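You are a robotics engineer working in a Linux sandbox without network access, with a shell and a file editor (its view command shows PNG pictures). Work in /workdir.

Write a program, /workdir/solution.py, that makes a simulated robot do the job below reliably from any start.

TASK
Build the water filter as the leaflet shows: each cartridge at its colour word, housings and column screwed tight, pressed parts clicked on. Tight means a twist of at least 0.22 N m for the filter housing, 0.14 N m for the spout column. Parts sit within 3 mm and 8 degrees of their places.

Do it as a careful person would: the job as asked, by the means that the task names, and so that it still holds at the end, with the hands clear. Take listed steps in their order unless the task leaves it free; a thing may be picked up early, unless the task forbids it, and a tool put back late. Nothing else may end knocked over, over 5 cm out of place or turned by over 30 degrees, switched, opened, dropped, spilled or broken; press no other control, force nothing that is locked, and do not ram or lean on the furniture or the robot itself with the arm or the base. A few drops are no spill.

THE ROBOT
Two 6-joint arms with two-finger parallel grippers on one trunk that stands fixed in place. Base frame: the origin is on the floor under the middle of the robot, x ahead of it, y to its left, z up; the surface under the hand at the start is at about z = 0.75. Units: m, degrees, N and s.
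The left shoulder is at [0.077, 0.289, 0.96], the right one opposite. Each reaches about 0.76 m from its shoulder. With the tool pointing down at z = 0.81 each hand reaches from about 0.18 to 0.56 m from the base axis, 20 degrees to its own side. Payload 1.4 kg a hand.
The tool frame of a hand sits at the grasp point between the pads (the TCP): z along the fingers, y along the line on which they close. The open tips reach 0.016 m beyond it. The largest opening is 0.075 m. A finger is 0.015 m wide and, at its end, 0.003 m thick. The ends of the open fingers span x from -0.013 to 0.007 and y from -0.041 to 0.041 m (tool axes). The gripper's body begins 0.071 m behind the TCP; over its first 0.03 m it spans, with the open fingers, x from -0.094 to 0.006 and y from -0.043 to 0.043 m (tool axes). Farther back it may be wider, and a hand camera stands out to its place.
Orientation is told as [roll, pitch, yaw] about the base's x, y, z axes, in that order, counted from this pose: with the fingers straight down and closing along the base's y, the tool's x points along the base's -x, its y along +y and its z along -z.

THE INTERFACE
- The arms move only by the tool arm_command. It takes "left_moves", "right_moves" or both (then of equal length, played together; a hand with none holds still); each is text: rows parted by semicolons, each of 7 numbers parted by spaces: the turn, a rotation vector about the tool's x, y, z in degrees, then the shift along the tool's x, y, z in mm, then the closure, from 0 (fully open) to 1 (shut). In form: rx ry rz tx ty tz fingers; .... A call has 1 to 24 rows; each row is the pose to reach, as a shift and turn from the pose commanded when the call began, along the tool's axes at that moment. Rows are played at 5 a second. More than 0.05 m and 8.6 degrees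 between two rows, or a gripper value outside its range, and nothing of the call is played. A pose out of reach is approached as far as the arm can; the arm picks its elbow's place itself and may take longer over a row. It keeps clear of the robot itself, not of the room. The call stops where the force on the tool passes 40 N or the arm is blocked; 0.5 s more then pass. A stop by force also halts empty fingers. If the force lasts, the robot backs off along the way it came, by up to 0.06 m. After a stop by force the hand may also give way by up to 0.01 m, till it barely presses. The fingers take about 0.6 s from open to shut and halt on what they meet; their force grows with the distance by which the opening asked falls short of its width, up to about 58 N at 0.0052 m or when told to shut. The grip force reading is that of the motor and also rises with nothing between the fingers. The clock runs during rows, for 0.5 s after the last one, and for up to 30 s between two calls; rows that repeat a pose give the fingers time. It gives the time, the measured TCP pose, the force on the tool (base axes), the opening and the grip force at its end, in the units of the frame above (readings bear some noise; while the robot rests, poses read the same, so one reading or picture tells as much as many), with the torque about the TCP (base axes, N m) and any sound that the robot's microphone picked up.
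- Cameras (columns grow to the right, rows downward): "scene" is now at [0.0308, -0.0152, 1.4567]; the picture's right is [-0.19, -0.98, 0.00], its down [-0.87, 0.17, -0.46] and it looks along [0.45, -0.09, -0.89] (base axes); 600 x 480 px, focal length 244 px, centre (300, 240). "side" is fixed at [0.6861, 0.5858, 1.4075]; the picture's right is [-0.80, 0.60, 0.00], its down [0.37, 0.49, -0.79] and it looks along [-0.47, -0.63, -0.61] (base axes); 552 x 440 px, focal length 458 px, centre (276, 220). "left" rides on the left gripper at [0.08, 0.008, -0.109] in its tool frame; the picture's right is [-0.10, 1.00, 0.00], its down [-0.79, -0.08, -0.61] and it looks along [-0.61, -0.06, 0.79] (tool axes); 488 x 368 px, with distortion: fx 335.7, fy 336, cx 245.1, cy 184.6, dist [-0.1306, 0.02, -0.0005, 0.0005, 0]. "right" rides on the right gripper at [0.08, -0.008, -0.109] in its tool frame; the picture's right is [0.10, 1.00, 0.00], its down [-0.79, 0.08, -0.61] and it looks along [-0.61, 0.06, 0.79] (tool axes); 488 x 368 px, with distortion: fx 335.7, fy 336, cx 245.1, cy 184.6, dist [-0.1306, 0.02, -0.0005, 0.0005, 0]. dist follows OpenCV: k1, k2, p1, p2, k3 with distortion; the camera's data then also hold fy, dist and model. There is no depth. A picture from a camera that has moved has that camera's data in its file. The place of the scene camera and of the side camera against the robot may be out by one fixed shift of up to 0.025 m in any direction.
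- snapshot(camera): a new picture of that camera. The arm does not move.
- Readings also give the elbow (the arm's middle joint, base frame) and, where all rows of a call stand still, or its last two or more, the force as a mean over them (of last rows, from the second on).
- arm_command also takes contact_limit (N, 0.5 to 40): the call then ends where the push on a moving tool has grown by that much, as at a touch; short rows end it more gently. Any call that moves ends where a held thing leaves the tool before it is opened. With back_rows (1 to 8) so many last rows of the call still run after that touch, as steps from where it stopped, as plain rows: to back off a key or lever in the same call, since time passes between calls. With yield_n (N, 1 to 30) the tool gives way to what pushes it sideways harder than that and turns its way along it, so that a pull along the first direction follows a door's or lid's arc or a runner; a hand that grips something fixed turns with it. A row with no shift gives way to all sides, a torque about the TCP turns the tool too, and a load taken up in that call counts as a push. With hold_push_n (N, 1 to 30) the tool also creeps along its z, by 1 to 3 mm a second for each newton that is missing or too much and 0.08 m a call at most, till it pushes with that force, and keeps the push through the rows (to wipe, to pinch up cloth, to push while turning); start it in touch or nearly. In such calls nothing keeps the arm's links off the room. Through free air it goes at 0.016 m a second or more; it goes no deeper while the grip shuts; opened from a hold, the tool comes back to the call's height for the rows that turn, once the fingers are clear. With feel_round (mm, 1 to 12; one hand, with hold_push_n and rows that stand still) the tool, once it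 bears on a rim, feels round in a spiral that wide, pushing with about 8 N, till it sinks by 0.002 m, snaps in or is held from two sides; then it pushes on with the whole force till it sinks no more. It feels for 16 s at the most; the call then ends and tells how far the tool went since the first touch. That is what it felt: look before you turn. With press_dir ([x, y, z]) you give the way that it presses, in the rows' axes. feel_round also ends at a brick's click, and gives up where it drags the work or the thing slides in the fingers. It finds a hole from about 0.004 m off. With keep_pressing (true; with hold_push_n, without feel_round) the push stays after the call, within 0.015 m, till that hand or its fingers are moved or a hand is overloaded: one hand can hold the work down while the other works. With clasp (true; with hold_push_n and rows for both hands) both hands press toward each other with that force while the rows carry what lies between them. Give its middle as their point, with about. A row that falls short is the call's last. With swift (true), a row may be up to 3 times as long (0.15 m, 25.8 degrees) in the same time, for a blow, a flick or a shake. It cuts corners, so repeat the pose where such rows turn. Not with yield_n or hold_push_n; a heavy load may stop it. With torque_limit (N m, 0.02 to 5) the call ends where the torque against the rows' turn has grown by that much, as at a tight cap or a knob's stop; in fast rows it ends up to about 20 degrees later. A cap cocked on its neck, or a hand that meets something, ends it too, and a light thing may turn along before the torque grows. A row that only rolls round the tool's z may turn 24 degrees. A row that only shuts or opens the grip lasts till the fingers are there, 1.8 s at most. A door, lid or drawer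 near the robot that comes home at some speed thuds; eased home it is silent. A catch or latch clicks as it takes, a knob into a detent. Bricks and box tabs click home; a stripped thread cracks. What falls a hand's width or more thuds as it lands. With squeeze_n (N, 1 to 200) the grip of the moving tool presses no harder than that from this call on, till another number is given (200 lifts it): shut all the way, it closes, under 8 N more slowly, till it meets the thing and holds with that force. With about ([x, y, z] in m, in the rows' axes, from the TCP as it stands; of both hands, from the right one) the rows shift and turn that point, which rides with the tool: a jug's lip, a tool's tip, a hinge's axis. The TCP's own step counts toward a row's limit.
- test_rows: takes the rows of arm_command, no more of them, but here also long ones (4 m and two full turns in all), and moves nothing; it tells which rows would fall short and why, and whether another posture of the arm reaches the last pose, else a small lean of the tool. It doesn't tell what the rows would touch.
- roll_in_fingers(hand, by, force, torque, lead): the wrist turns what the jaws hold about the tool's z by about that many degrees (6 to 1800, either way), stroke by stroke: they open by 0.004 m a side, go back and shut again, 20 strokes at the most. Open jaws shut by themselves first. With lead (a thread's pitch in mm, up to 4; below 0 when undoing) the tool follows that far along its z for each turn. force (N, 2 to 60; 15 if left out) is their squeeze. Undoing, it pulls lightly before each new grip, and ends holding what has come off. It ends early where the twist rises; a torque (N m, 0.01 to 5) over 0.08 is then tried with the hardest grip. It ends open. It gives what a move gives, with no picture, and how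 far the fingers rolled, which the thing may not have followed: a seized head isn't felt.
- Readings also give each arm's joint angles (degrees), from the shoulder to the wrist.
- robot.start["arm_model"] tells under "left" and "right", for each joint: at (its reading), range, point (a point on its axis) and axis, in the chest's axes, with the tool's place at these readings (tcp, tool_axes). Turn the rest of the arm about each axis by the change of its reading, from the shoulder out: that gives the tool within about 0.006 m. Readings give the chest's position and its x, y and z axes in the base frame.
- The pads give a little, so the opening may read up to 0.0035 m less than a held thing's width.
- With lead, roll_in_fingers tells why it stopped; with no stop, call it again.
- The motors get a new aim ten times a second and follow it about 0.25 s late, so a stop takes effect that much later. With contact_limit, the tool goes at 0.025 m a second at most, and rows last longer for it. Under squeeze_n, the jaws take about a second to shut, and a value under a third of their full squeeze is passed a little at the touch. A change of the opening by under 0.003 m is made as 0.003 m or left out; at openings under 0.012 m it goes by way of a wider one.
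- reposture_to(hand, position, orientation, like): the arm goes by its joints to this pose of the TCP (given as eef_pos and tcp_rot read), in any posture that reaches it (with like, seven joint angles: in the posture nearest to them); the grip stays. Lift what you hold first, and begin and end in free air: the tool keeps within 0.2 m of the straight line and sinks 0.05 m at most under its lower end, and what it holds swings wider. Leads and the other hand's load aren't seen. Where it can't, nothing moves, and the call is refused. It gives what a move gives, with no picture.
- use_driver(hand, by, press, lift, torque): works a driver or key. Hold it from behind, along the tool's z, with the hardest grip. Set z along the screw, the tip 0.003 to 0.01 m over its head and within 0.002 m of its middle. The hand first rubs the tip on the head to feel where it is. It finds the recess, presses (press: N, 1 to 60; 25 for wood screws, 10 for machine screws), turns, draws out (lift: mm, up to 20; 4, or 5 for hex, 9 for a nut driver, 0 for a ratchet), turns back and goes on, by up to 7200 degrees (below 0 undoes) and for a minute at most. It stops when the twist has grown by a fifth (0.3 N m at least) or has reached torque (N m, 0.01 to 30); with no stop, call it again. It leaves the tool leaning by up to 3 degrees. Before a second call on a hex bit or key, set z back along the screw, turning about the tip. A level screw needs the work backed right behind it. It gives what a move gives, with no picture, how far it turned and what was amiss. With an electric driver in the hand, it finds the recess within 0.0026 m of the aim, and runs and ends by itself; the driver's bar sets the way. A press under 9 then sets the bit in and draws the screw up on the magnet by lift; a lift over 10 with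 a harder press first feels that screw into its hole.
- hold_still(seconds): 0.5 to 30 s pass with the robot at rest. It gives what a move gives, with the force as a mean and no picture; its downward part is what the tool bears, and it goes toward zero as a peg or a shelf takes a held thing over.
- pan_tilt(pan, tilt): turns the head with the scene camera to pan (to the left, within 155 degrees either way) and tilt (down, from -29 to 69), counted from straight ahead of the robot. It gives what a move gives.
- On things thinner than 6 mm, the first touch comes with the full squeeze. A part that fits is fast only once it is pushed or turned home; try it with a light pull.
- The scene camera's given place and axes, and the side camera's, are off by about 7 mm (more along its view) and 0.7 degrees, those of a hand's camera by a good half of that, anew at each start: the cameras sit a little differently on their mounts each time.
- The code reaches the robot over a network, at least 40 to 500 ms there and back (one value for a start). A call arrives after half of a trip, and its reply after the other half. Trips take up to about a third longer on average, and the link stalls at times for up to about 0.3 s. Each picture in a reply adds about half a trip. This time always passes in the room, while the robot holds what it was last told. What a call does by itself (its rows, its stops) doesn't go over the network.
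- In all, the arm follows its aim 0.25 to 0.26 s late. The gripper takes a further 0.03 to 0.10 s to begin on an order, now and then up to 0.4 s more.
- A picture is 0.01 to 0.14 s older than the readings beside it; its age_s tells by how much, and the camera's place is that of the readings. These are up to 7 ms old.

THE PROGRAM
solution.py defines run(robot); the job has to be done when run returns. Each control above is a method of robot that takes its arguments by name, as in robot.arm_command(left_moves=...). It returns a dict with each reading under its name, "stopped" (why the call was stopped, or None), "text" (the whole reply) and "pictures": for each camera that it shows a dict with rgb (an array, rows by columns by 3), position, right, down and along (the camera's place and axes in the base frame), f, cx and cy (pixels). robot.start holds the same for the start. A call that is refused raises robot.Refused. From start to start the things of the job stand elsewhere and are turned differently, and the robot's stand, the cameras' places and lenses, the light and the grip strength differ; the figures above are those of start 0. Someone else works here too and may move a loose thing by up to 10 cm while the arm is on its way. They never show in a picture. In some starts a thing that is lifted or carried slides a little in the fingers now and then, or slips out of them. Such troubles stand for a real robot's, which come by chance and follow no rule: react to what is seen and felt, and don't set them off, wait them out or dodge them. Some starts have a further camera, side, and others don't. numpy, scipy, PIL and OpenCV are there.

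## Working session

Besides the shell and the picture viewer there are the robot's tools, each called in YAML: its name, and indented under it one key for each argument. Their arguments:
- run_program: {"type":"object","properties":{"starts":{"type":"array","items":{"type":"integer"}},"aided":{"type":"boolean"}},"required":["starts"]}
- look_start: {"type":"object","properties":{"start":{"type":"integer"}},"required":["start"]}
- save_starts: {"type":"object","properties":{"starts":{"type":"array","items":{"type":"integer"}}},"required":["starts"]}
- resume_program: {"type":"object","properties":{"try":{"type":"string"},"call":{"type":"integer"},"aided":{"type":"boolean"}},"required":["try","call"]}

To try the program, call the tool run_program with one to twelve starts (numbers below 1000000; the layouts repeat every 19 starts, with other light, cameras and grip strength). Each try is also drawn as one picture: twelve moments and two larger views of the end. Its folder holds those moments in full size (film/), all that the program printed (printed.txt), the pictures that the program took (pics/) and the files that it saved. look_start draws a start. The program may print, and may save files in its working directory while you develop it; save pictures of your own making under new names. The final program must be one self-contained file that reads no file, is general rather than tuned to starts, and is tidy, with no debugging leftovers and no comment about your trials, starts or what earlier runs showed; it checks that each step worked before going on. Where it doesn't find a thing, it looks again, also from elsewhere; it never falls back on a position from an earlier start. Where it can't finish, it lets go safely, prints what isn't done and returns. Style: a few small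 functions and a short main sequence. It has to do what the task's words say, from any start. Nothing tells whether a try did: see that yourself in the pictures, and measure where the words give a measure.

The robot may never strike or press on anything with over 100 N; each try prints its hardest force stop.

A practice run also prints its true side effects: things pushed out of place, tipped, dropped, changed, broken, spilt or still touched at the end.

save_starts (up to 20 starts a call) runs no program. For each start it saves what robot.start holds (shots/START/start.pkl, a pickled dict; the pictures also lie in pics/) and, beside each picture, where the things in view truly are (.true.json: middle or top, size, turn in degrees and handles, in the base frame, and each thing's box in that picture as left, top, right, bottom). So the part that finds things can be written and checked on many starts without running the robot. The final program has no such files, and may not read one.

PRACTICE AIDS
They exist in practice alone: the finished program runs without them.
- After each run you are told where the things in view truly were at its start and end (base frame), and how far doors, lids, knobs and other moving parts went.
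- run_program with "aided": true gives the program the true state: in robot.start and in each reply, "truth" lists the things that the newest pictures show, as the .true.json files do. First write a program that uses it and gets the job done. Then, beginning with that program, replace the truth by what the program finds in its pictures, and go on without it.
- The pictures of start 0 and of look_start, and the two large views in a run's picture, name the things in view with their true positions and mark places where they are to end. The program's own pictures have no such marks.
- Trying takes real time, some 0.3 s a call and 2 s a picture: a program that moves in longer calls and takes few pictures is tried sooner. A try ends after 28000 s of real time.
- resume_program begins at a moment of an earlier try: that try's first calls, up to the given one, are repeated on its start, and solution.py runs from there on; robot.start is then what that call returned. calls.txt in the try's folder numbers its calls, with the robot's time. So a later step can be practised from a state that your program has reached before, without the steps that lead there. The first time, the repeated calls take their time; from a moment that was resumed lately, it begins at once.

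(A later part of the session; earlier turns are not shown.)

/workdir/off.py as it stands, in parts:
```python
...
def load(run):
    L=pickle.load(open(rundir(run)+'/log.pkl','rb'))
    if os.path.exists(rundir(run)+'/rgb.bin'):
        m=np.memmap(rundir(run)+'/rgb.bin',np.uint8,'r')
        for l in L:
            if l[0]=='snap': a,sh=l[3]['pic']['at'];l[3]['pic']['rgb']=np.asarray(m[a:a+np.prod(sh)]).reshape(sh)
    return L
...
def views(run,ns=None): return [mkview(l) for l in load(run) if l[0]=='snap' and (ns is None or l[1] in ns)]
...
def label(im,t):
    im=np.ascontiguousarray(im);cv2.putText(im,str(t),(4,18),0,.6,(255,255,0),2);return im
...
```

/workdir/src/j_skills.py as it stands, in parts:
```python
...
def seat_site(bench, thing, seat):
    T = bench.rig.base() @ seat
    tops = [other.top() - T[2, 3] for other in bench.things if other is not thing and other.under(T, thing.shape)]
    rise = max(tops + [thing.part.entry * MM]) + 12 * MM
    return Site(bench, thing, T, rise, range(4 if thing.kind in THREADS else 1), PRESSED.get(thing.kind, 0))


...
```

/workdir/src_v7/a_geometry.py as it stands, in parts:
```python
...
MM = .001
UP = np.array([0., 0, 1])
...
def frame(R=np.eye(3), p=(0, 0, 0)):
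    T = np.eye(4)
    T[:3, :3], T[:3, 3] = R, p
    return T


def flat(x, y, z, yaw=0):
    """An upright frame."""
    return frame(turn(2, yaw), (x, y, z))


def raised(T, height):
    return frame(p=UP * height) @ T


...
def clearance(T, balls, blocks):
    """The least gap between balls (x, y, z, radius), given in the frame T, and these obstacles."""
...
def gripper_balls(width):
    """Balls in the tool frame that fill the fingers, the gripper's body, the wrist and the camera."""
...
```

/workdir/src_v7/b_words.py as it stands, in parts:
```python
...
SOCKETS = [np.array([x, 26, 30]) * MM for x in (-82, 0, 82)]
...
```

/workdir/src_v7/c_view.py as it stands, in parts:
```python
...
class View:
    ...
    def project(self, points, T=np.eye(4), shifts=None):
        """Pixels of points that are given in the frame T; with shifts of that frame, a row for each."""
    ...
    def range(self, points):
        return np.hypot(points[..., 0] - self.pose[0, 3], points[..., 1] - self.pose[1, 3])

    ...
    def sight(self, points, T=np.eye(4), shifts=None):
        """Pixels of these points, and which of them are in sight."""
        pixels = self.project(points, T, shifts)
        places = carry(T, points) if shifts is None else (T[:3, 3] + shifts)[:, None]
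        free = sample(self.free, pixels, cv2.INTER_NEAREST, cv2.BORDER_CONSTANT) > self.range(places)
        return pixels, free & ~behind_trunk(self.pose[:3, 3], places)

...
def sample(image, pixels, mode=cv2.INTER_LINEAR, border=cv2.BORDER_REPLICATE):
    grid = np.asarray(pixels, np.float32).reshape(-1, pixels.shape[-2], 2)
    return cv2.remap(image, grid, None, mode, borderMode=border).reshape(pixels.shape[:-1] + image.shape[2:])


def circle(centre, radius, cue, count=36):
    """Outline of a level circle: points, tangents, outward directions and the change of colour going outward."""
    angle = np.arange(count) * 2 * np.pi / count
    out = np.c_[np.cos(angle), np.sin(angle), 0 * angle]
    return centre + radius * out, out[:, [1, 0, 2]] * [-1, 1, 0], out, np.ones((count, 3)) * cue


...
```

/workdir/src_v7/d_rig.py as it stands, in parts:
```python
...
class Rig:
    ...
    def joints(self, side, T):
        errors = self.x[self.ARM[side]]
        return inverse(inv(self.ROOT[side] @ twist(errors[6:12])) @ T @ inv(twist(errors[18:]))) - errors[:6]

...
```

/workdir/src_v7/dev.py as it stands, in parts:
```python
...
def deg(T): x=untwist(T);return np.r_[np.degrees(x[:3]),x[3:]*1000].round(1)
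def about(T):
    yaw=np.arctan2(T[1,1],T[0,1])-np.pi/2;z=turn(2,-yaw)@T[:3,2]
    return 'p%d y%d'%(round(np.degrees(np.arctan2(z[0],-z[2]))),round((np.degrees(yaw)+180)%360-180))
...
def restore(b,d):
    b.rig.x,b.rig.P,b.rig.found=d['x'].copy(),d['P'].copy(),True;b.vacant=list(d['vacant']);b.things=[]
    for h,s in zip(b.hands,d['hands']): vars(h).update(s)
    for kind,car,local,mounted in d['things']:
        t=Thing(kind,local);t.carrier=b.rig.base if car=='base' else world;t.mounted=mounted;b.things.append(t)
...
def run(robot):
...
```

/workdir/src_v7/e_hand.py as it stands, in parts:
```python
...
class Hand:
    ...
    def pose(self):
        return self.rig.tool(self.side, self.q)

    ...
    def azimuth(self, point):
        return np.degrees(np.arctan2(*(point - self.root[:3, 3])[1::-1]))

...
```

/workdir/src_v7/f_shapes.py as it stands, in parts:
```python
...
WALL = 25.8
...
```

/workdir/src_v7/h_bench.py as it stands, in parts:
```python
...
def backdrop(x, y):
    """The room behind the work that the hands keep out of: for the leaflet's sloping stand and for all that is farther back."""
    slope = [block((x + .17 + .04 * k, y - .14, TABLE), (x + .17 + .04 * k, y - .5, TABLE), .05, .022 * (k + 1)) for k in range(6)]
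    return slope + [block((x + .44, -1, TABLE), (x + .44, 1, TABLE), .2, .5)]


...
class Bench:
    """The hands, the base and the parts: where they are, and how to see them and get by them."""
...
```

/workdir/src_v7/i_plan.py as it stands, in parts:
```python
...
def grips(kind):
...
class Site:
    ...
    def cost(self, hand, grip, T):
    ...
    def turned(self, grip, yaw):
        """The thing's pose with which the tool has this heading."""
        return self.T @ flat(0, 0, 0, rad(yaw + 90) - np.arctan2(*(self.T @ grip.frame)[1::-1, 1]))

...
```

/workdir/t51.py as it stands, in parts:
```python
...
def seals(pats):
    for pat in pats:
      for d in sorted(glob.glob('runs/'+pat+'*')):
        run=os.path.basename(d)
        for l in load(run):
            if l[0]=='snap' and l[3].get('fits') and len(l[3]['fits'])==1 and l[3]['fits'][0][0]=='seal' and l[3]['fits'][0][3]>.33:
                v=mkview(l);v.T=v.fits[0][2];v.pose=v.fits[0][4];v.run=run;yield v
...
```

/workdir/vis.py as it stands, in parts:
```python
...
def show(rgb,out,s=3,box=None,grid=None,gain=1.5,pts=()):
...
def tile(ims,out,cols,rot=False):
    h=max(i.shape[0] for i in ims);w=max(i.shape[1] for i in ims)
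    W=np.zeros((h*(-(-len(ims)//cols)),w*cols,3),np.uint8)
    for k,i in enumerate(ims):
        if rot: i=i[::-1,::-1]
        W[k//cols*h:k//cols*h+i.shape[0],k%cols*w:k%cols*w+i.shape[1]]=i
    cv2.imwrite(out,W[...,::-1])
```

View /workdir/v/a.png

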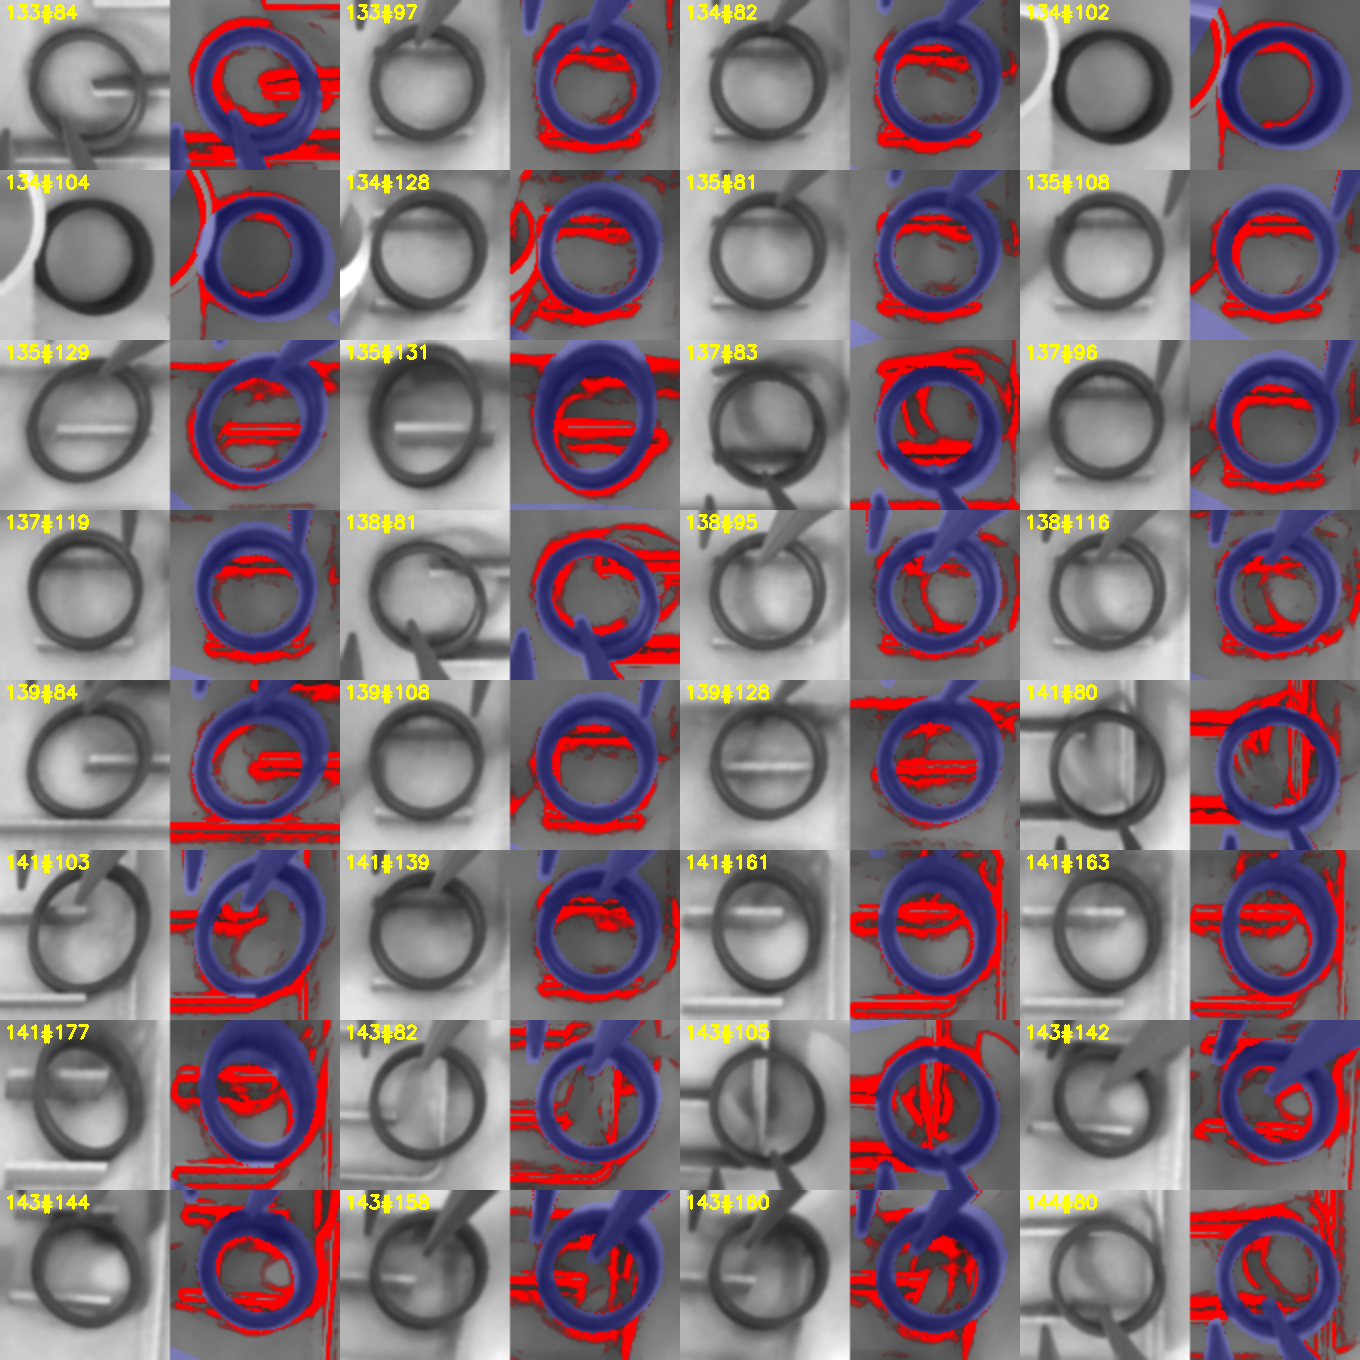

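```bash
cd /workdir && cat > t52.py <<'E'
from t51 import *
def ridges(view,T):
    u=np.dstack([*np.mgrid[-45:46,-45:46][::-1],np.zeros((91,91))])*MM
    pixels,seen=view.sight(u,frame(p=T[:3,3]))
    near=norm(pixels[:,:,None]-view.project(circle(UP*2*MM,WALL*MM,0,72)[0],T),axis=3).min(2)
    seen=np.float32(seen&(near>1.6/norm(view.pose[:3,3]-T[:3,3])))
    patch=sample(view.grey,pixels)
    out=[]
    for axis,size in enumerate(((25,1),(1,25))):
        g=np.gradient(patch-cv2.GaussianBlur(patch,(0,0),2.5),axis=axis)*seen
        m=lambda a:cv2.blur(a,size)/(cv2.blur(seen,size)+.15)
        out.append(2*abs(m(g))-m(abs(g)))
    return patch,np.clip((np.maximum(*out)-.008)/.02,0,1),seen>0
if __name__=='__main__':
    V=list(seals(['029']));print(len(V));ims=[]
    for v in V[:32]:
        p,e,s=ridges(v,v.T);g=np.exp(p);g=np.clip(g/np.percentile(g,90)*200,0,255)
        a=np.dstack([g,g,g]);b=np.dstack([np.maximum(g*.6,e*255),g*.6*(1-e),g*.6*(1-e)+60*~s])
        im=cv2.resize(np.hstack([a,b]).astype(np.uint8),None,fx=2,fy=2)
        c=cv2.GaussianBlur(e,(0,0),6)
        for x,y,_ in circle(0,WALL,0,24)[0]:
            k=min(c[int(45.5+y),int(45.5+x)]/.2,1);cv2.circle(im,(int(91+2*x),int(91+2*y)),3,(255*float(k),255*float(1-k),0),-1)
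        ims.append(label(im,f'{v.run[-3:]}#{v.n}'))
    tile(ims,'v/a.png',4)
E
python3 t52.py
```

```text
43
```

View /workdir/v/a.png

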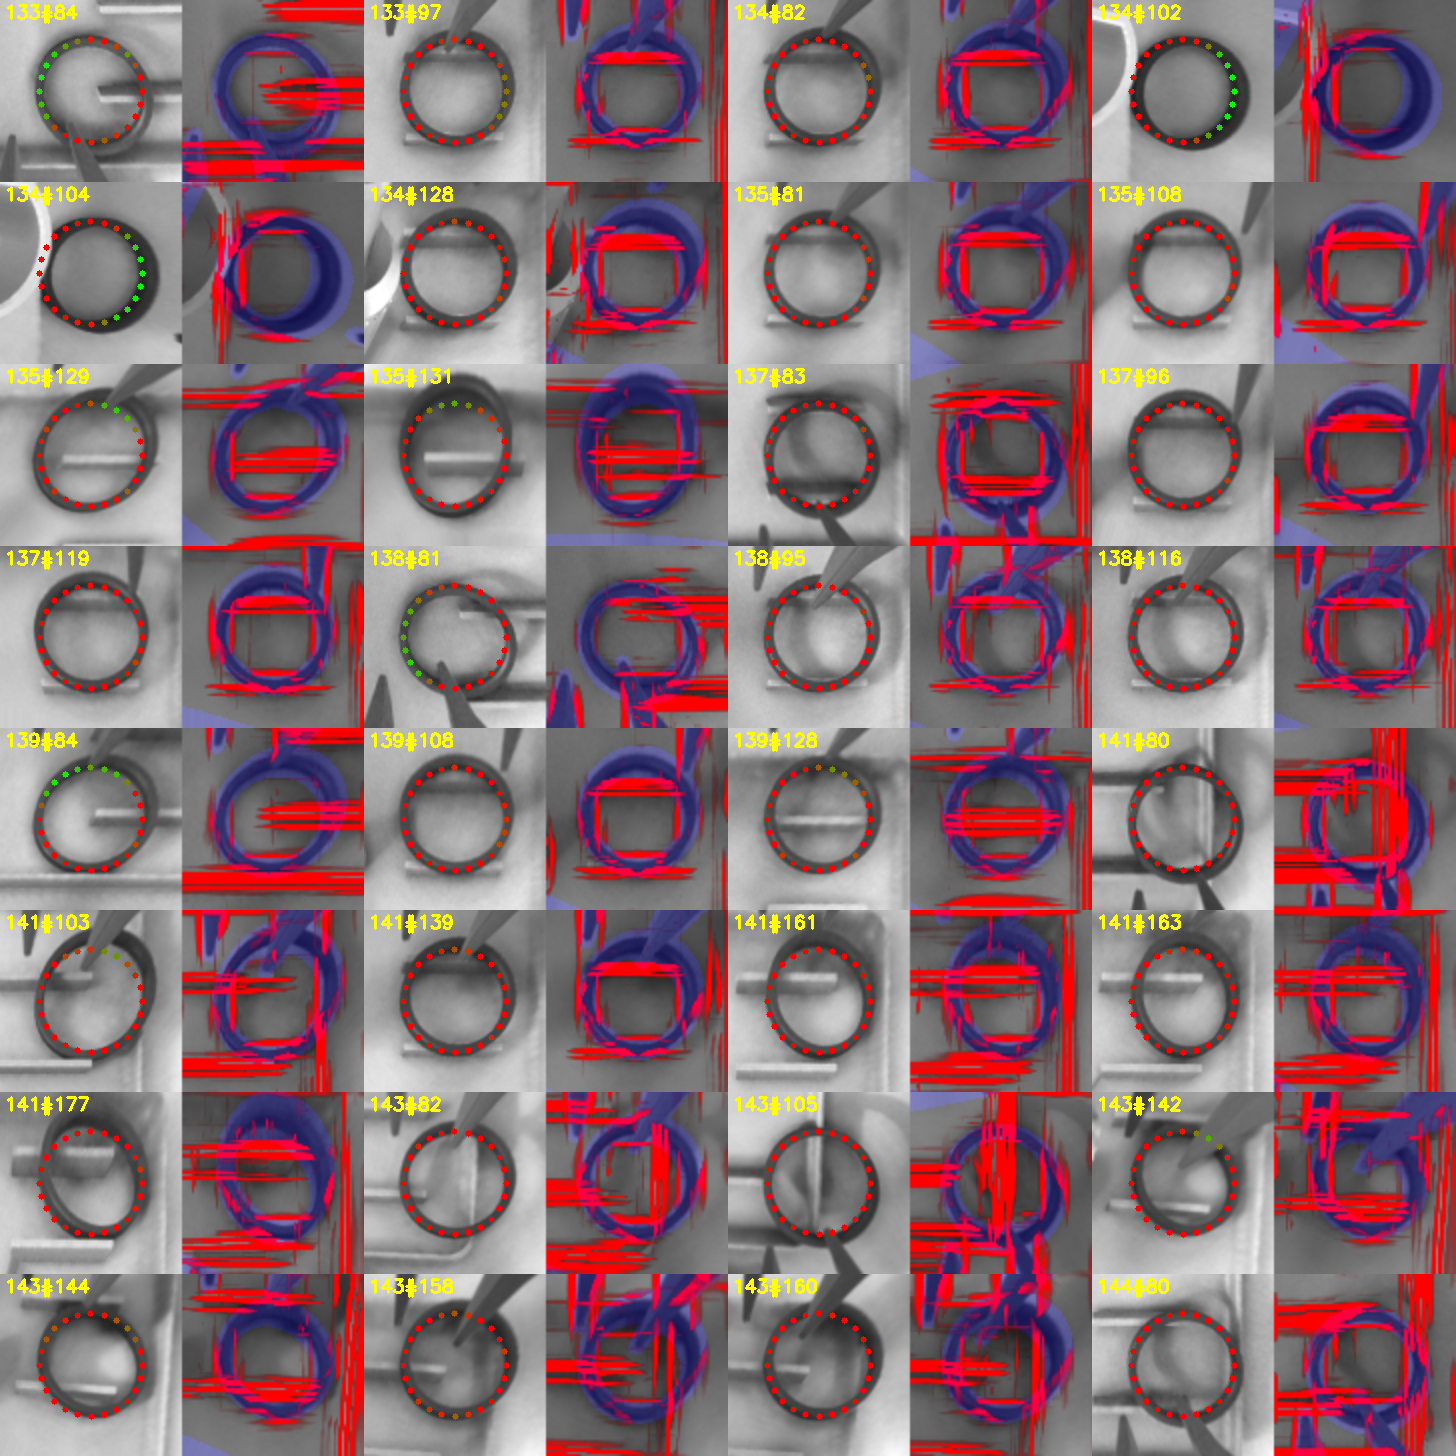

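```bash
cd /workdir && cat > t53.py <<'E'
from off import *
def crops(run,name,ns,h=45):
    out=[]
    for v in views(run,ns):
        t=[t for t in v.truth if name in t['name'] and (t['tilt']>60 or len(ns)<4)]
        if not t: continue
        c=np.array([t[0]['centre']]);px,seen=v.sight(c)
        if not seen[0]: continue
        d=norm(v.pose[:3,3]-c[0]);x0,y0=int(np.clip(px[0,0]-h,0,488-2*h)),int(np.clip(px[0,1]-h,0,368-2*h))
        out.append((d,label(show(v.raw,None,240/(2*h),box=(x0,y0,x0+2*h,y0+2*h),gain=220/np.percentile(v.raw,97))[::-1,::-1],f'{run[-3:]}#{v.n} %.2f'%d)))
    return [o[1] for o in sorted(out,key=lambda o:o[0])]
ims=crops('029_start137','strainer',range(440,700))[:9]+crops('029_start148','strainer',range(400,700),45)[:0]+crops('029_start143','limiter',range(540,700))[:9]+crops('029_start135','filter housing',range(370,600),110)[:6]
tile(ims,'v/a.png',6)
E
python3 t53.py
```

```text
(no output)
```

View /workdir/v/a.png

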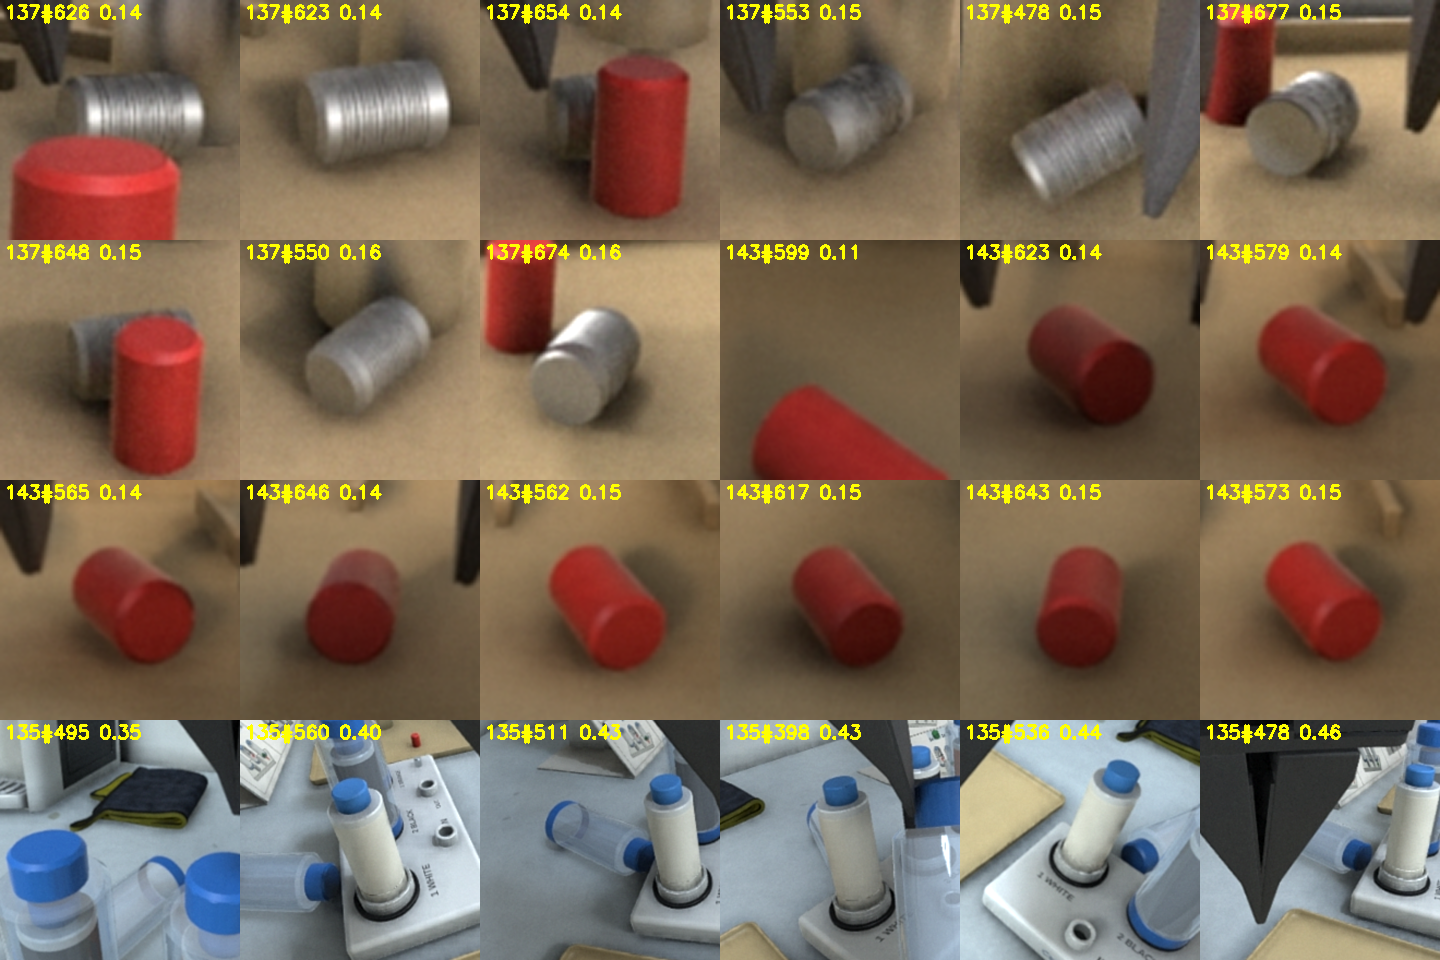

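```bash
cd /workdir && cat > t54.py <<'E'
from off import *
import off
off.say=say=lambda *a:None
class Fake:
    def __init__(s,st): s.start=st
def state(run,n):
    L=load(run);st=[l for l in L if l[0]=='start'][0][1];b=Bench(Fake(st));m=[l for l in L if l[0]=='mark' and l[1]<=n][-1];restore(b,m[2])
    b.backdrop=backdrop(*b.rig.x[48:50]);return b,L
if __name__=='__main__':
    b,L=state('029_start146',160);v=views('029_start146',[161])[0]
    th=[t for t in b.things if t.kind=='orange cartridge'][0];seat=flat(*SOCKETS[2],-np.pi/2)
    site=seat_site(b,th,seat);h=b.hands[1];g=[g for g in grips(th.kind) if about(g.frame).startswith('p55')][0]
    for G in(g.frame,inv(v.fits[0][1])@v.tool,inv(v.fits[0][2])@v.tool):
        g2=g._replace(frame=G);print(deg(inv(g.frame)@G))
        for yaw in h.azimuth(site.T[:3,3])+np.arange(-15,16,15):
            T=site.turned(g2,yaw);print('  ',site.cost(h,g2,T),np.degrees(h.joints(T@G)).round(),np.degrees(h.joints(raised(T@G,.078))).round(),clearance(T@G,gripper_balls(.055),site.beside))
    b,L=state('029_start144',216);print([(t.kind,t.pose()[:2,3]) for t in b.things if t.kind=='cap'])
E
python3 t54.py;  grep -n "cap" runs/029_start144/dev.txt | head -5
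```

```text
[ 0. -0.  0.  0.  0.  0.]
   inf [-41.  68. -46.  11. -14.   9.] [-41.  69. -67.  30. -14.   9.] 0.06130990697100845
   1.180486521969961 [-44.  65. -42.   7.   1.  -2.] [-44.  64. -57.  24.   1.  -1.] 0.05841416764739307
   inf [-47.  68. -48.  12.  15. -12.] [-47.  72. -73.  34.  15. -12.] 0.05505731423531339
[-0.1  0.   0.2  1.7 -0.   0.3]
   inf [-41.  67. -46.  10. -14.   9.] [-41.  68. -64.  28. -14.   9.] 0.06027936818623782
   0.36549747183865844 [-44.  65. -41.   7.   1.  -1.] [-44.  64. -56.  23.   1.  -1.] 0.056892911781479545
   inf [-47.  68. -47.  12.  16. -12.] [-47.  70. -69.  31.  16. -12.] 0.05360820344538638
[ 0.   1.4  0.   0.1 -0.1  1. ]
   inf [-41.  70. -51.  15. -14.   9.] [-41.  73. -76.  36. -14.   9.] 0.061731799742858626
   inf [-44.  67. -46.  11.   1.  -2.] [-44.  69. -68.  31.   1.  -1.] 0.05812244868528455
   inf [-47.  70. -53.  16.  15. -12.] [-47.  73. -76.  37.  15. -12.] 0.054604922671619205
[('cap', array([0.165, 0.166])), ('cap', array([0.171, 0.257])), ('cap', array([0.174, 0.346]))]
19:  found cap 0.39 [165. 166. 754.] 0
20:  found cap 0.39 [172. 256. 754.] 0
21:  found cap 0.34 [174. 346. 754.] 0
145:MARK 215 t=482 step 7 cap cpu 53
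146:  MISHAP no hand can get at the cap
```

```bash
cd /workdir && ls && wc -l src/*.py && cat b.sh && cat src/a_geometry.py src/e_hand.py
```

```text
__pycache__
b.sh
ba.pkl
ba.py
ba2.pkl
ba2.py
blob.py
calls.py
cm.pkl
core0.py
cov.py
cov2.py
cov3.py
dev.py
ed.py
em.py
em2.py
em3.py
exp.py
fi.py
fr.py
fs.py
k2.py
kfit.py
kin.py
lay.py
mkwords.py
mos.py
off.py
old
p2.py
p3.py
pics
prof.py
reach.py
runs
sf.py
sf2.py
shots
solution.py
src
src_v1
src_v2
src_v3
src_v4
src_v5
src_v6
src_v7
st.py
st.sh
start0
t1.py
t10.py
t11.py
t12.py
t13.py
t14.py
t15.py
t16.py
t17.py
t18.py
t19.py
t2.py
t20.py
t21.py
t22.py
t23.py
t24.py
t25.py
t26.py
t27.py
t28.py
t29.py
t3.py
t30.py
t31.py
t32.py
t33.py
t34.py
t35.py
t36.py
t37.py
t38.py
t39.py
t4.py
t40.py
t41.py
t42.py
t43.py
t44.py
t45.py
t46.py
t47.py
t48.py
t49.py
t5.py
t50.py
t51.py
t52.py
t53.py
t54.py
t6.py
t7.py
t8.py
t9.py
tri.py
trunkB.pkl
trunkC.pkl
trunkD.pkl
v
vis.py
x1.py
x2.py
x3.py
   152 src/a_geometry.py
    26 src/b_words.py
     1 src/blob.py
   169 src/c_view.py
   144 src/d_rig.py
    69 src/dev.py
   225 src/e_hand.py
   148 src/f_shapes.py
   131 src/g_find.py
   278 src/h_bench.py
   141 src/i_plan.py
   437 src/j_skills.py
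    43 src/k_job.py
  1964 total
#!/bin/bash
cd /workdir; cat src/[a-z]_*.py src/dev.py "$@" > solution.py; python3 -m py_compile solution.py
"""Builds the three-stage water filter with both arms, guided by the hand cameras."""
import base64
import contextlib
import copy
import functools
import itertools
import zlib
from collections import namedtuple

import cv2
import numpy as np
from numpy import radians as rad
from numpy.linalg import inv, norm
from scipy.spatial.transform import Rotation

MM = .001
UP = np.array([0., 0, 1])
TABLE = .75


# ---------------------------------------------------------------- frames and kinematics

def turn(axis, angle):
    """Rotation matrix about a coordinate axis."""
    i, j = (axis + 1) % 3, (axis + 2) % 3
    R = np.eye(3)
    R[i, i] = R[j, j] = np.cos(angle)
    R[j, i], R[i, j] = np.sin(angle), -np.sin(angle)
    return R


def frame(R=np.eye(3), p=(0, 0, 0)):
    T = np.eye(4)
    T[:3, :3], T[:3, 3] = R, p
    return T


def flat(x, y, z, yaw=0):
    """An upright frame."""
    return frame(turn(2, yaw), (x, y, z))


def raised(T, height):
    return frame(p=UP * height) @ T


def heading(T):
    return np.arctan2(T[1, 0], T[0, 0])


def swivelled(T, angle):
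    """The pose T, turned about the upright through it."""
    return frame(turn(2, angle) @ T[:3, :3], T[:3, 3])


def twist(x):
    return frame(cv2.Rodrigues(np.array(x[:3], float))[0], x[3:6])


def untwist(T):
    return np.r_[Rotation.from_matrix(T[:3, :3]).as_rotvec(), T[:3, 3]]


def differ(A, B, millimetres, degrees):
    x = untwist(inv(A) @ B)
    return norm(x[3:]) > millimetres * MM or norm(x[:3]) > rad(degrees)


def carry(T, points):
    return np.asarray(points) @ T[:3, :3].T + T[:3, 3]


def unit(v):
    return v / (norm(v, axis=-1, keepdims=True) + 1e-12)


def spread(degrees, millimetres, height=0):
    """Covariance of a twist from the scatter of its turn, about a point at this height, and of its shift."""
    scatter = np.diag(np.r_[rad(degrees) * np.ones(3), np.multiply(millimetres, MM) * np.ones(3)])
    scatter[3:, :3] = np.cross(UP * height, scatter[:3, :3]).T
    return scatter @ scatter.T


DOWN = np.diag([-1., 1, -1])
UPPER_ARM, FOREARM, WRIST, PALM = .264, np.array([.245, 0, .06]), .074, np.array([.044, 0, .1663])
LOW, HIGH = rad([-140, -85, -62, -85, -84, -114]), rad([140, 115, 82, 85, 84, 114])


def tool(point, pitch=0, yaw=0):
    """Tool pose with the fingers leaning forward from straight down by pitch, toward the heading yaw (degrees)."""
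    return frame(turn(2, rad(yaw)) @ turn(1, -rad(pitch)) @ DOWN, point)


def forward(q):
    """Tool pose, seen from the arm's first joint."""
    swing = turn(2, q[0])
    wrist = swing @ turn(1, q[1] + q[2] + q[3])
    R = wrist @ turn(2, q[4]) @ turn(0, q[5]) @ turn(1, np.pi / 2)
    arm = [.02, 0, 0] + turn(1, q[1])[:, 2] * UPPER_ARM + turn(1, q[1] + q[2]) @ FOREARM
    return frame(R, swing @ arm + wrist[:, 0] * WRIST + R @ PALM)


def inverse(T):
    w = T[:3, 3] - T[:3, :3] @ PALM
    swing = np.arctan2(w[1], w[0])
    z = turn(2, -swing) @ T[:3, 2]
    pitch, yaw = np.arctan2(-z[2], z[0]), np.arcsin(z[1])
    out, up, fore = norm(w[:2]) - .02 - WRIST * np.cos(pitch), w[2] + WRIST * np.sin(pitch), norm(FOREARM)
    bend = np.arccos(np.clip((out ** 2 + up ** 2 - UPPER_ARM ** 2 - fore ** 2) / (2 * UPPER_ARM * fore), -1, 1))
    shoulder = np.arctan2(out, up) - np.arctan2(fore * np.sin(bend), UPPER_ARM + fore * np.cos(bend))
    elbow = bend - np.arctan2(FOREARM[0], FOREARM[2])
    roll = (turn(2, swing) @ turn(1, pitch) @ turn(2, yaw)).T @ T[:3, :3] @ turn(1, -np.pi / 2)
    return np.array([swing, shoulder, elbow, pitch - shoulder - elbow, yaw, np.arctan2(roll[2, 1], roll[1, 1])])


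# ---------------------------------------------------------------- clearance

def block(a, b, radius, extra=0):
    """An obstacle: all that lies within the radius of the line from a to b, seen from above, up to the line's top."""
    return [*a[:2], *b[:2], radius, max(a[2], b[2]) + extra]


def clearance(T, balls, blocks):
    """The least gap between balls (x, y, z, radius), given in the frame T, and these obstacles."""
    points, blocks = carry(T, balls[:, :3])[:, None], np.asarray(blocks)
    offset, line = points[..., :2] - blocks[:, :2], blocks[:, 2:4] - blocks[:, :2]
    offset = offset - line * np.clip((offset * line).sum(2) / ((line ** 2).sum(1) + 1e-9), 0, 1)[..., None]
    aside, above = np.sqrt((offset ** 2).sum(2)) - blocks[:, 4], points[..., 2] - blocks[:, 5]
    gaps = np.where((aside > 0) & (above > 0), np.sqrt(aside ** 2 + above ** 2), np.maximum(aside, above))
    return (gaps - balls[:, 3:]).min()


@functools.cache
def gripper_balls(width):
    """Balls in the tool frame that fill the fingers, the gripper's body, the wrist and the camera."""
    balls = []
    for z in 14.5, 8, 0, -8, -17, -28, -40, -52, -62:
        near, far, r = (np.interp(-z, (-16, 17, 52, 62), row) for row in ((6.5, 9, 12, 12), (-6, -29, -54, -85), (1.5, 3, 9.5, 9.5)))
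        balls += [(x, side * (width / MM / 2 + r), z, r) for x in np.linspace(near - r, far + r, 3) for side in (-1, 1)]
    balls += [(x, side * (width / MM / 2 + 8), -61, 9) for x in (-57, -88) for side in (-1, 1)]
    balls += [(x, y, z, 14) for x in (-82, -43, -6) for y in (-34, -12, 12, 34) for z in (-79, -110)]
    balls += [(-44, 0, z, 38) for z in (-140, -175, -210)] + [(x, 0, -120, 8) for x in (20, 40, 60)]
    return np.array(balls + [(90, y, -121, 18) for y in (-8, 8)]) * MM


TRUNK = [block((0, -.4, .861), (0, .4, .861), .163)] + [block((.05, y, .95), (.05, y, .95), .06) for y in (-.3, .3)]


def behind_trunk(eye, points):
    """Whether the front edge of the trunk's slab hides these points from the eye."""
    edge, way = [.168, 0, .861] - eye, points - eye
    return (edge[0] > 0) & (edge[0] * way[..., 2] < edge[2] * way[..., 0])

# ---------------------------------------------------------------- one arm

FRICTION = rad([.27, .8, .58, .42, .35, .35])
STIFFNESS = np.array([80, 80, 80, 10, 10, 10])
BACKLASH = rad([.07, 0, 0, 0, 0, 0])
OPEN = 75 * MM


def camera_pose(picture):
    u, _, v = np.linalg.svd(np.c_[picture['right'], picture['down'], picture['along']])
    return frame(u @ v, picture['position'])


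class Hand:
    """One arm. It takes and gives true poses, and leads each joint by as much as friction holds it back."""

    def __init__(self, robot, rig, side):
        self.robot, self.rig, self.side, self.root = robot, rig, side, Rig.ROOT[side]
        self.outward, self.way, self.read, self.opening, self.asked = np.sign(self.root[1, 3]), np.zeros(6), None, OPEN, OPEN
        self.trusted, self.aligned, self.brightest, self.heard, self.load, self.grip = True, False, 0, '', None, None
        self.parking = tool((.26, self.outward * .42, 1), 10, self.outward * 20)
        self.note(robot.start)
        self.aim = self.read.copy()
        self.mount = inv(self.root @ forward(self.read)) @ camera_pose(robot.start['pictures'][side])

    def note(self, reply):
        turned = Rotation.from_euler('xyz', reply[self.side + '_tcp_rot'], degrees=True).as_matrix()
        self.note_pose(frame(turned @ DOWN, reply[self.side + '_eef_pos']))
        self.width, self.torque = reply[self.side + '_width'], reply[self.side + '_ft_torque'][2]
        self.heard += str(reply.get('heard', ''))

    def note_pose(self, T):
        read = inverse(inv(self.root) @ T)
        if self.read is not None:
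            self.way = np.where(abs(read - self.read) > rad(.15), np.sign(read - self.read), self.way)
        self.read, self.q = read, read - BACKLASH * self.way

    def pose(self):
        return self.rig.tool(self.side, self.q)

    def joints(self, T):
        return self.rig.joints(self.side, T)

    def balls(self):
        """Balls in the tool frame that stand for the gripper and what it holds."""
        held = carry(self.load.local, self.load.shape.corners) if self.load else np.zeros((0, 3))
        return np.vstack([gripper_balls(round(max(self.width, self.opening), 2)), np.pad(held, ((0, 0), (0, 1)))])

    def azimuth(self, point):
        return np.degrees(np.arctan2(*(point - self.root[:3, 3])[1::-1]))

    def reaches(self, T):
        return self.room(self.joints(T), max(self.width, self.opening)) > 0

    def room(self, q, width):
        """The gap that the hand, opened to this width, keeps to the trunk and the upper arm at these joint angles."""
        T, balls = forward(q), gripper_balls(round(width, 3))
        if not np.all((q > LOW) & (q < HIGH)):
            return -1
        if T[0, 3] > .32:
            return 1
        x, y, z = turn(1, -q[1]) @ (turn(2, -q[0]) @ carry(T, (.09, 0, -.121)) - [.02, 0, 0])
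        return min(clearance(self.root @ T, balls[18:-2], TRUNK) - 6 * MM, clearance(self.root @ T, balls[-2:], TRUNK),
                   norm([x, max(abs(y) - .02, 0), min(z, 0)]) - .062)

    def nearest(self, T, inward=0):
        """The pose drawn in toward the shoulder, and farther in or leaning forward where it is out of reach."""
        out = unit((T[:3, 3] - self.root[:3, 3]) * [1, 1, 0])
        for back, lean in sorted(itertools.product(range(-60, 201, 15), range(0, 41, 8)), key=lambda c: abs(c[0]) + 3 * c[1]):
            pose = frame(twist([*np.cross(out, UP) * rad(lean), 0, 0, 0])[:3, :3] @ T[:3, :3], T[:3, 3] - out * (inward + back * MM))
            if self.reaches(pose) and self.joints(pose)[2] > LOW[2] + rad(4):
                return pose

    def send(self, aims, **options):
        """Plays these joint aims as rows."""
        back, rows = inv(forward(self.aim)), []
        for aim in aims:
            x = untwist(back @ forward(aim))
            rows.append(' '.join(f'{v:.3f}' for v in (*np.degrees(x[:3]), *x[3:] / MM, 1 - self.opening / OPEN)))
        try:
            reply = self.robot.arm_command(**{self.side + '_moves': '; '.join(rows)}, **options)
        except self.robot.Refused as refusal:
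            raise Mishap(refusal)
        self.note(reply)
        self.aim, self.asked = aims[-1].copy(), self.opening
        if reply['stopped'] or any('out of reach' in key for key in reply):
            self.aim, self.trusted = self.read.copy(), False
            return reply['stopped'] or 'the arm was blocked' * differ(forward(self.read), forward(aims[-1]), 15, 10)

    def play(self, *aims, rest=1, until='torque grew', **options):
        """Sets the fingers, goes through these joint aims and rests at the last. True if the expected stop ended that."""
        rows, stretch = [self.aim], 3 if options.get('swift') else 1
        for aim in aims:
            rows += in_steps(rows[-1], aim, stretch)
        rows = rows[int(self.opening == self.asked):] + rows[-1:] * rest
        while rows:
            rows[:1] = in_steps(self.aim, rows[0], stretch)
            stopped, rows = self.send(rows[:24], **options), rows[24:]
            if stopped and until not in stopped:
                raise Mishap(stopped)
            if stopped:
                return True
        return False

    def follow(self, poses, free=True, **options):
        """Moves through these poses. After a free move, the joints' lag shows where the aim really is."""
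        start, at, aims, lead = self.q, self.q.copy(), [], self.aim - self.q
        for pose in poses:
            q = np.clip(self.joints(pose), LOW - .02, HIGH + .02)
            going = abs(q - at) > rad(.07)
            lead[going], at[going] = (FRICTION * np.sign(q - at))[going], q[going]
            aims.append(q + lead)
        stopped = self.play(*aims, **options)
        if free and not stopped:
            slid = (abs(self.q - start) > rad(1)) & (abs(lead) == FRICTION)
            self.aim += slid * (.5 if self.trusted else 1) * (self.q + lead - self.aim)
            self.aim, self.trusted = self.q + np.clip(self.aim - self.q, -1.3 * FRICTION, 1.3 * FRICTION), True
        return stopped

    def path(self, goals, step=35 * MM):
        poses = [self.pose()]
        for goal in goals:
            poses += sweep(self.root, poses[-1], goal, step)
            poses += poses[-1:] * (step > 20 * MM and goal is not goals[-1])
        return poses[1:]

    def go(self, *goals, step=35 * MM, **options):
        return self.follow(self.path(goals, step), **options)

    def holding(self, T):
        """The tool's pose that puts the held thing at the pose T."""
        return T @ inv(self.load.local)

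    def push(self, T, force):
        """Pushes the held thing down along the upright through T with this force. Gives its height over T."""
        G = self.holding(raised(T, self.height_over(T)))
        self.play(self.pressing(G, self.load.local, force), rest=3, until='blocked')
        return self.height_over(T)

    def pressing(self, G, local, force):
        """The joint aim with which the tool at the pose G pushes a thing, held at the pose local, down with this force."""
        q = self.joints(G)
        lead = FRICTION * np.sign(self.joints(raised(G, -force * MM / 10)) - q)
        return q + lead - force * self.motion(q, local)[:, 2] / STIFFNESS

    def peck(self, T, depth):
        """Sets the held thing down through the pose T by the shoulder joint alone, so that friction in the others
        cannot spoil its aim. Gives how far below T it got."""
        shoulder, bias = np.eye(6)[1], np.zeros(3)
        line = self.motion(self.joints(self.holding(T)), self.load.local)[1]
        for allowed in np.linspace(1, 2.2, 8) * MM:
            hover = frame(p=bias + line / line[2] * 4 * MM) @ self.holding(T)
            self.go(raised(hover, 10 * MM), hover, step=6 * MM)
            foot = self.load.pose()[:3, 3] - T[:3, 3]
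            miss = foot - line / line[2] * foot[2]
            if norm(miss) < allowed:
                break
            bias = np.clip(bias - .4 * miss, -2.5 * MM, 2.5 * MM)
        if norm(miss) > 4 * MM:
            raise Mishap('the hand is held up on its way')
        aim = np.where(shoulder, self.q + FRICTION, self.aim)
        self.play(*(aim - shoulder * (foot[2] + depth) / line[2] * k / 4 for k in range(1, 5)))
        say('     peck tries %d miss'%round((allowed/MM-1)/1.2*7+1),miss[:2]*1000,'depth %.1f'%(-self.height_over(T)*1000))
        return -self.height_over(T)

    def height_over(self, T):
        return self.load.pose()[2, 3] - T[2, 3]

    def motion(self, q, local):
        """How the foot of a thing, held at the pose local, moves with each joint."""
        feet = np.array([(self.rig.tool(self.side, q + d) @ local)[:3, 3] for d in np.eye(7, 6) * 1e-6])
        return (feet[:6] - feet[6]) / 1e-6

    def jaws(self, width, rest=1, **options):
        self.opening = min(width, OPEN)
        return self.play(rest=rest, **options)

    def look(self):
        """A new picture. The first ones with open fingers also tell how the camera sits on the hand."""
        picture = self.robot.snapshot(camera=self.side)['pictures'][self.side]
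        self.note_pose(camera_pose(picture) @ inv(self.mount))
        if not self.aligned and self.width > OPEN - MM / 2:
            self.brightest = np.maximum(self.brightest, picture['rgb'])
            self.aligned = any(self.rig.see_fingers(self, View({**picture, 'rgb': rgb}, self.rig.camera(self)))
                               for rgb in (picture['rgb'], self.brightest))
        view = View(picture, self.rig.camera(self))
        view.hand, view.q, view.tool = self, self.q, self.pose()
        view.gripper = view.project(gripper_pieces(self.width), view.tool)
        view.mask()
        return view


class Mishap(Exception):
    """A step did not go as meant, and may be tried again."""


class Unfinished(Exception):
    """The job cannot be finished."""


def in_steps(start, end, stretch):
    """Joint aims from start to end, near enough to each other for one row each."""
    x = untwist(inv(forward(start)) @ forward(end))
    if max(norm(x[:3]) / rad(8.4), norm(x[3:]) / (49 * MM)) < stretch and abs(end - start).max() < 1:
        return [end]
    return in_steps(start, (start + end) / 2, stretch) + in_steps((start + end) / 2, end, stretch)


def sweep(root, start, end, step):
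    """Poses from start to end, eased, on a line that bends round the arm's first joint where it is near that."""
    a, b = start[:3, 3] - root[:3, 3], end[:3, 3] - root[:3, 3]
    swings, outs = np.arctan2(*np.transpose([a, b])[1::-1]), norm([a[:2], b[:2]], axis=1)
    Ra, Rb = (turn(2, -swing) @ T[:3, :3] for swing, T in zip(swings, (start, end)))
    roll = inverse(inv(root) @ end)[5] - inverse(inv(root) @ start)[5]
    lean = Rotation.from_matrix(Ra.T @ Rb @ turn(2, -roll)).as_rotvec()
    count = int(1.25 * max(norm(b - a) / step, (norm(lean) + abs(roll - swings[1] + swings[0])) / rad(7.5))) + 1
    poses = []
    for t in np.arange(1, count + 1) / count:
        t = .5 * t + .5 * t * t * (3 - 2 * t)
        p = a + (b - a) * t
        p[:2] *= max(1, min(np.interp(t, (0, 1), outs), .35) / norm(p[:2]))
        R = turn(2, np.arctan2(p[1], p[0])) @ Ra @ cv2.Rodrigues(lean * t)[0] @ turn(2, roll * t)
        poses.append(frame(R, root[:3, 3] + p))
    return poses
```

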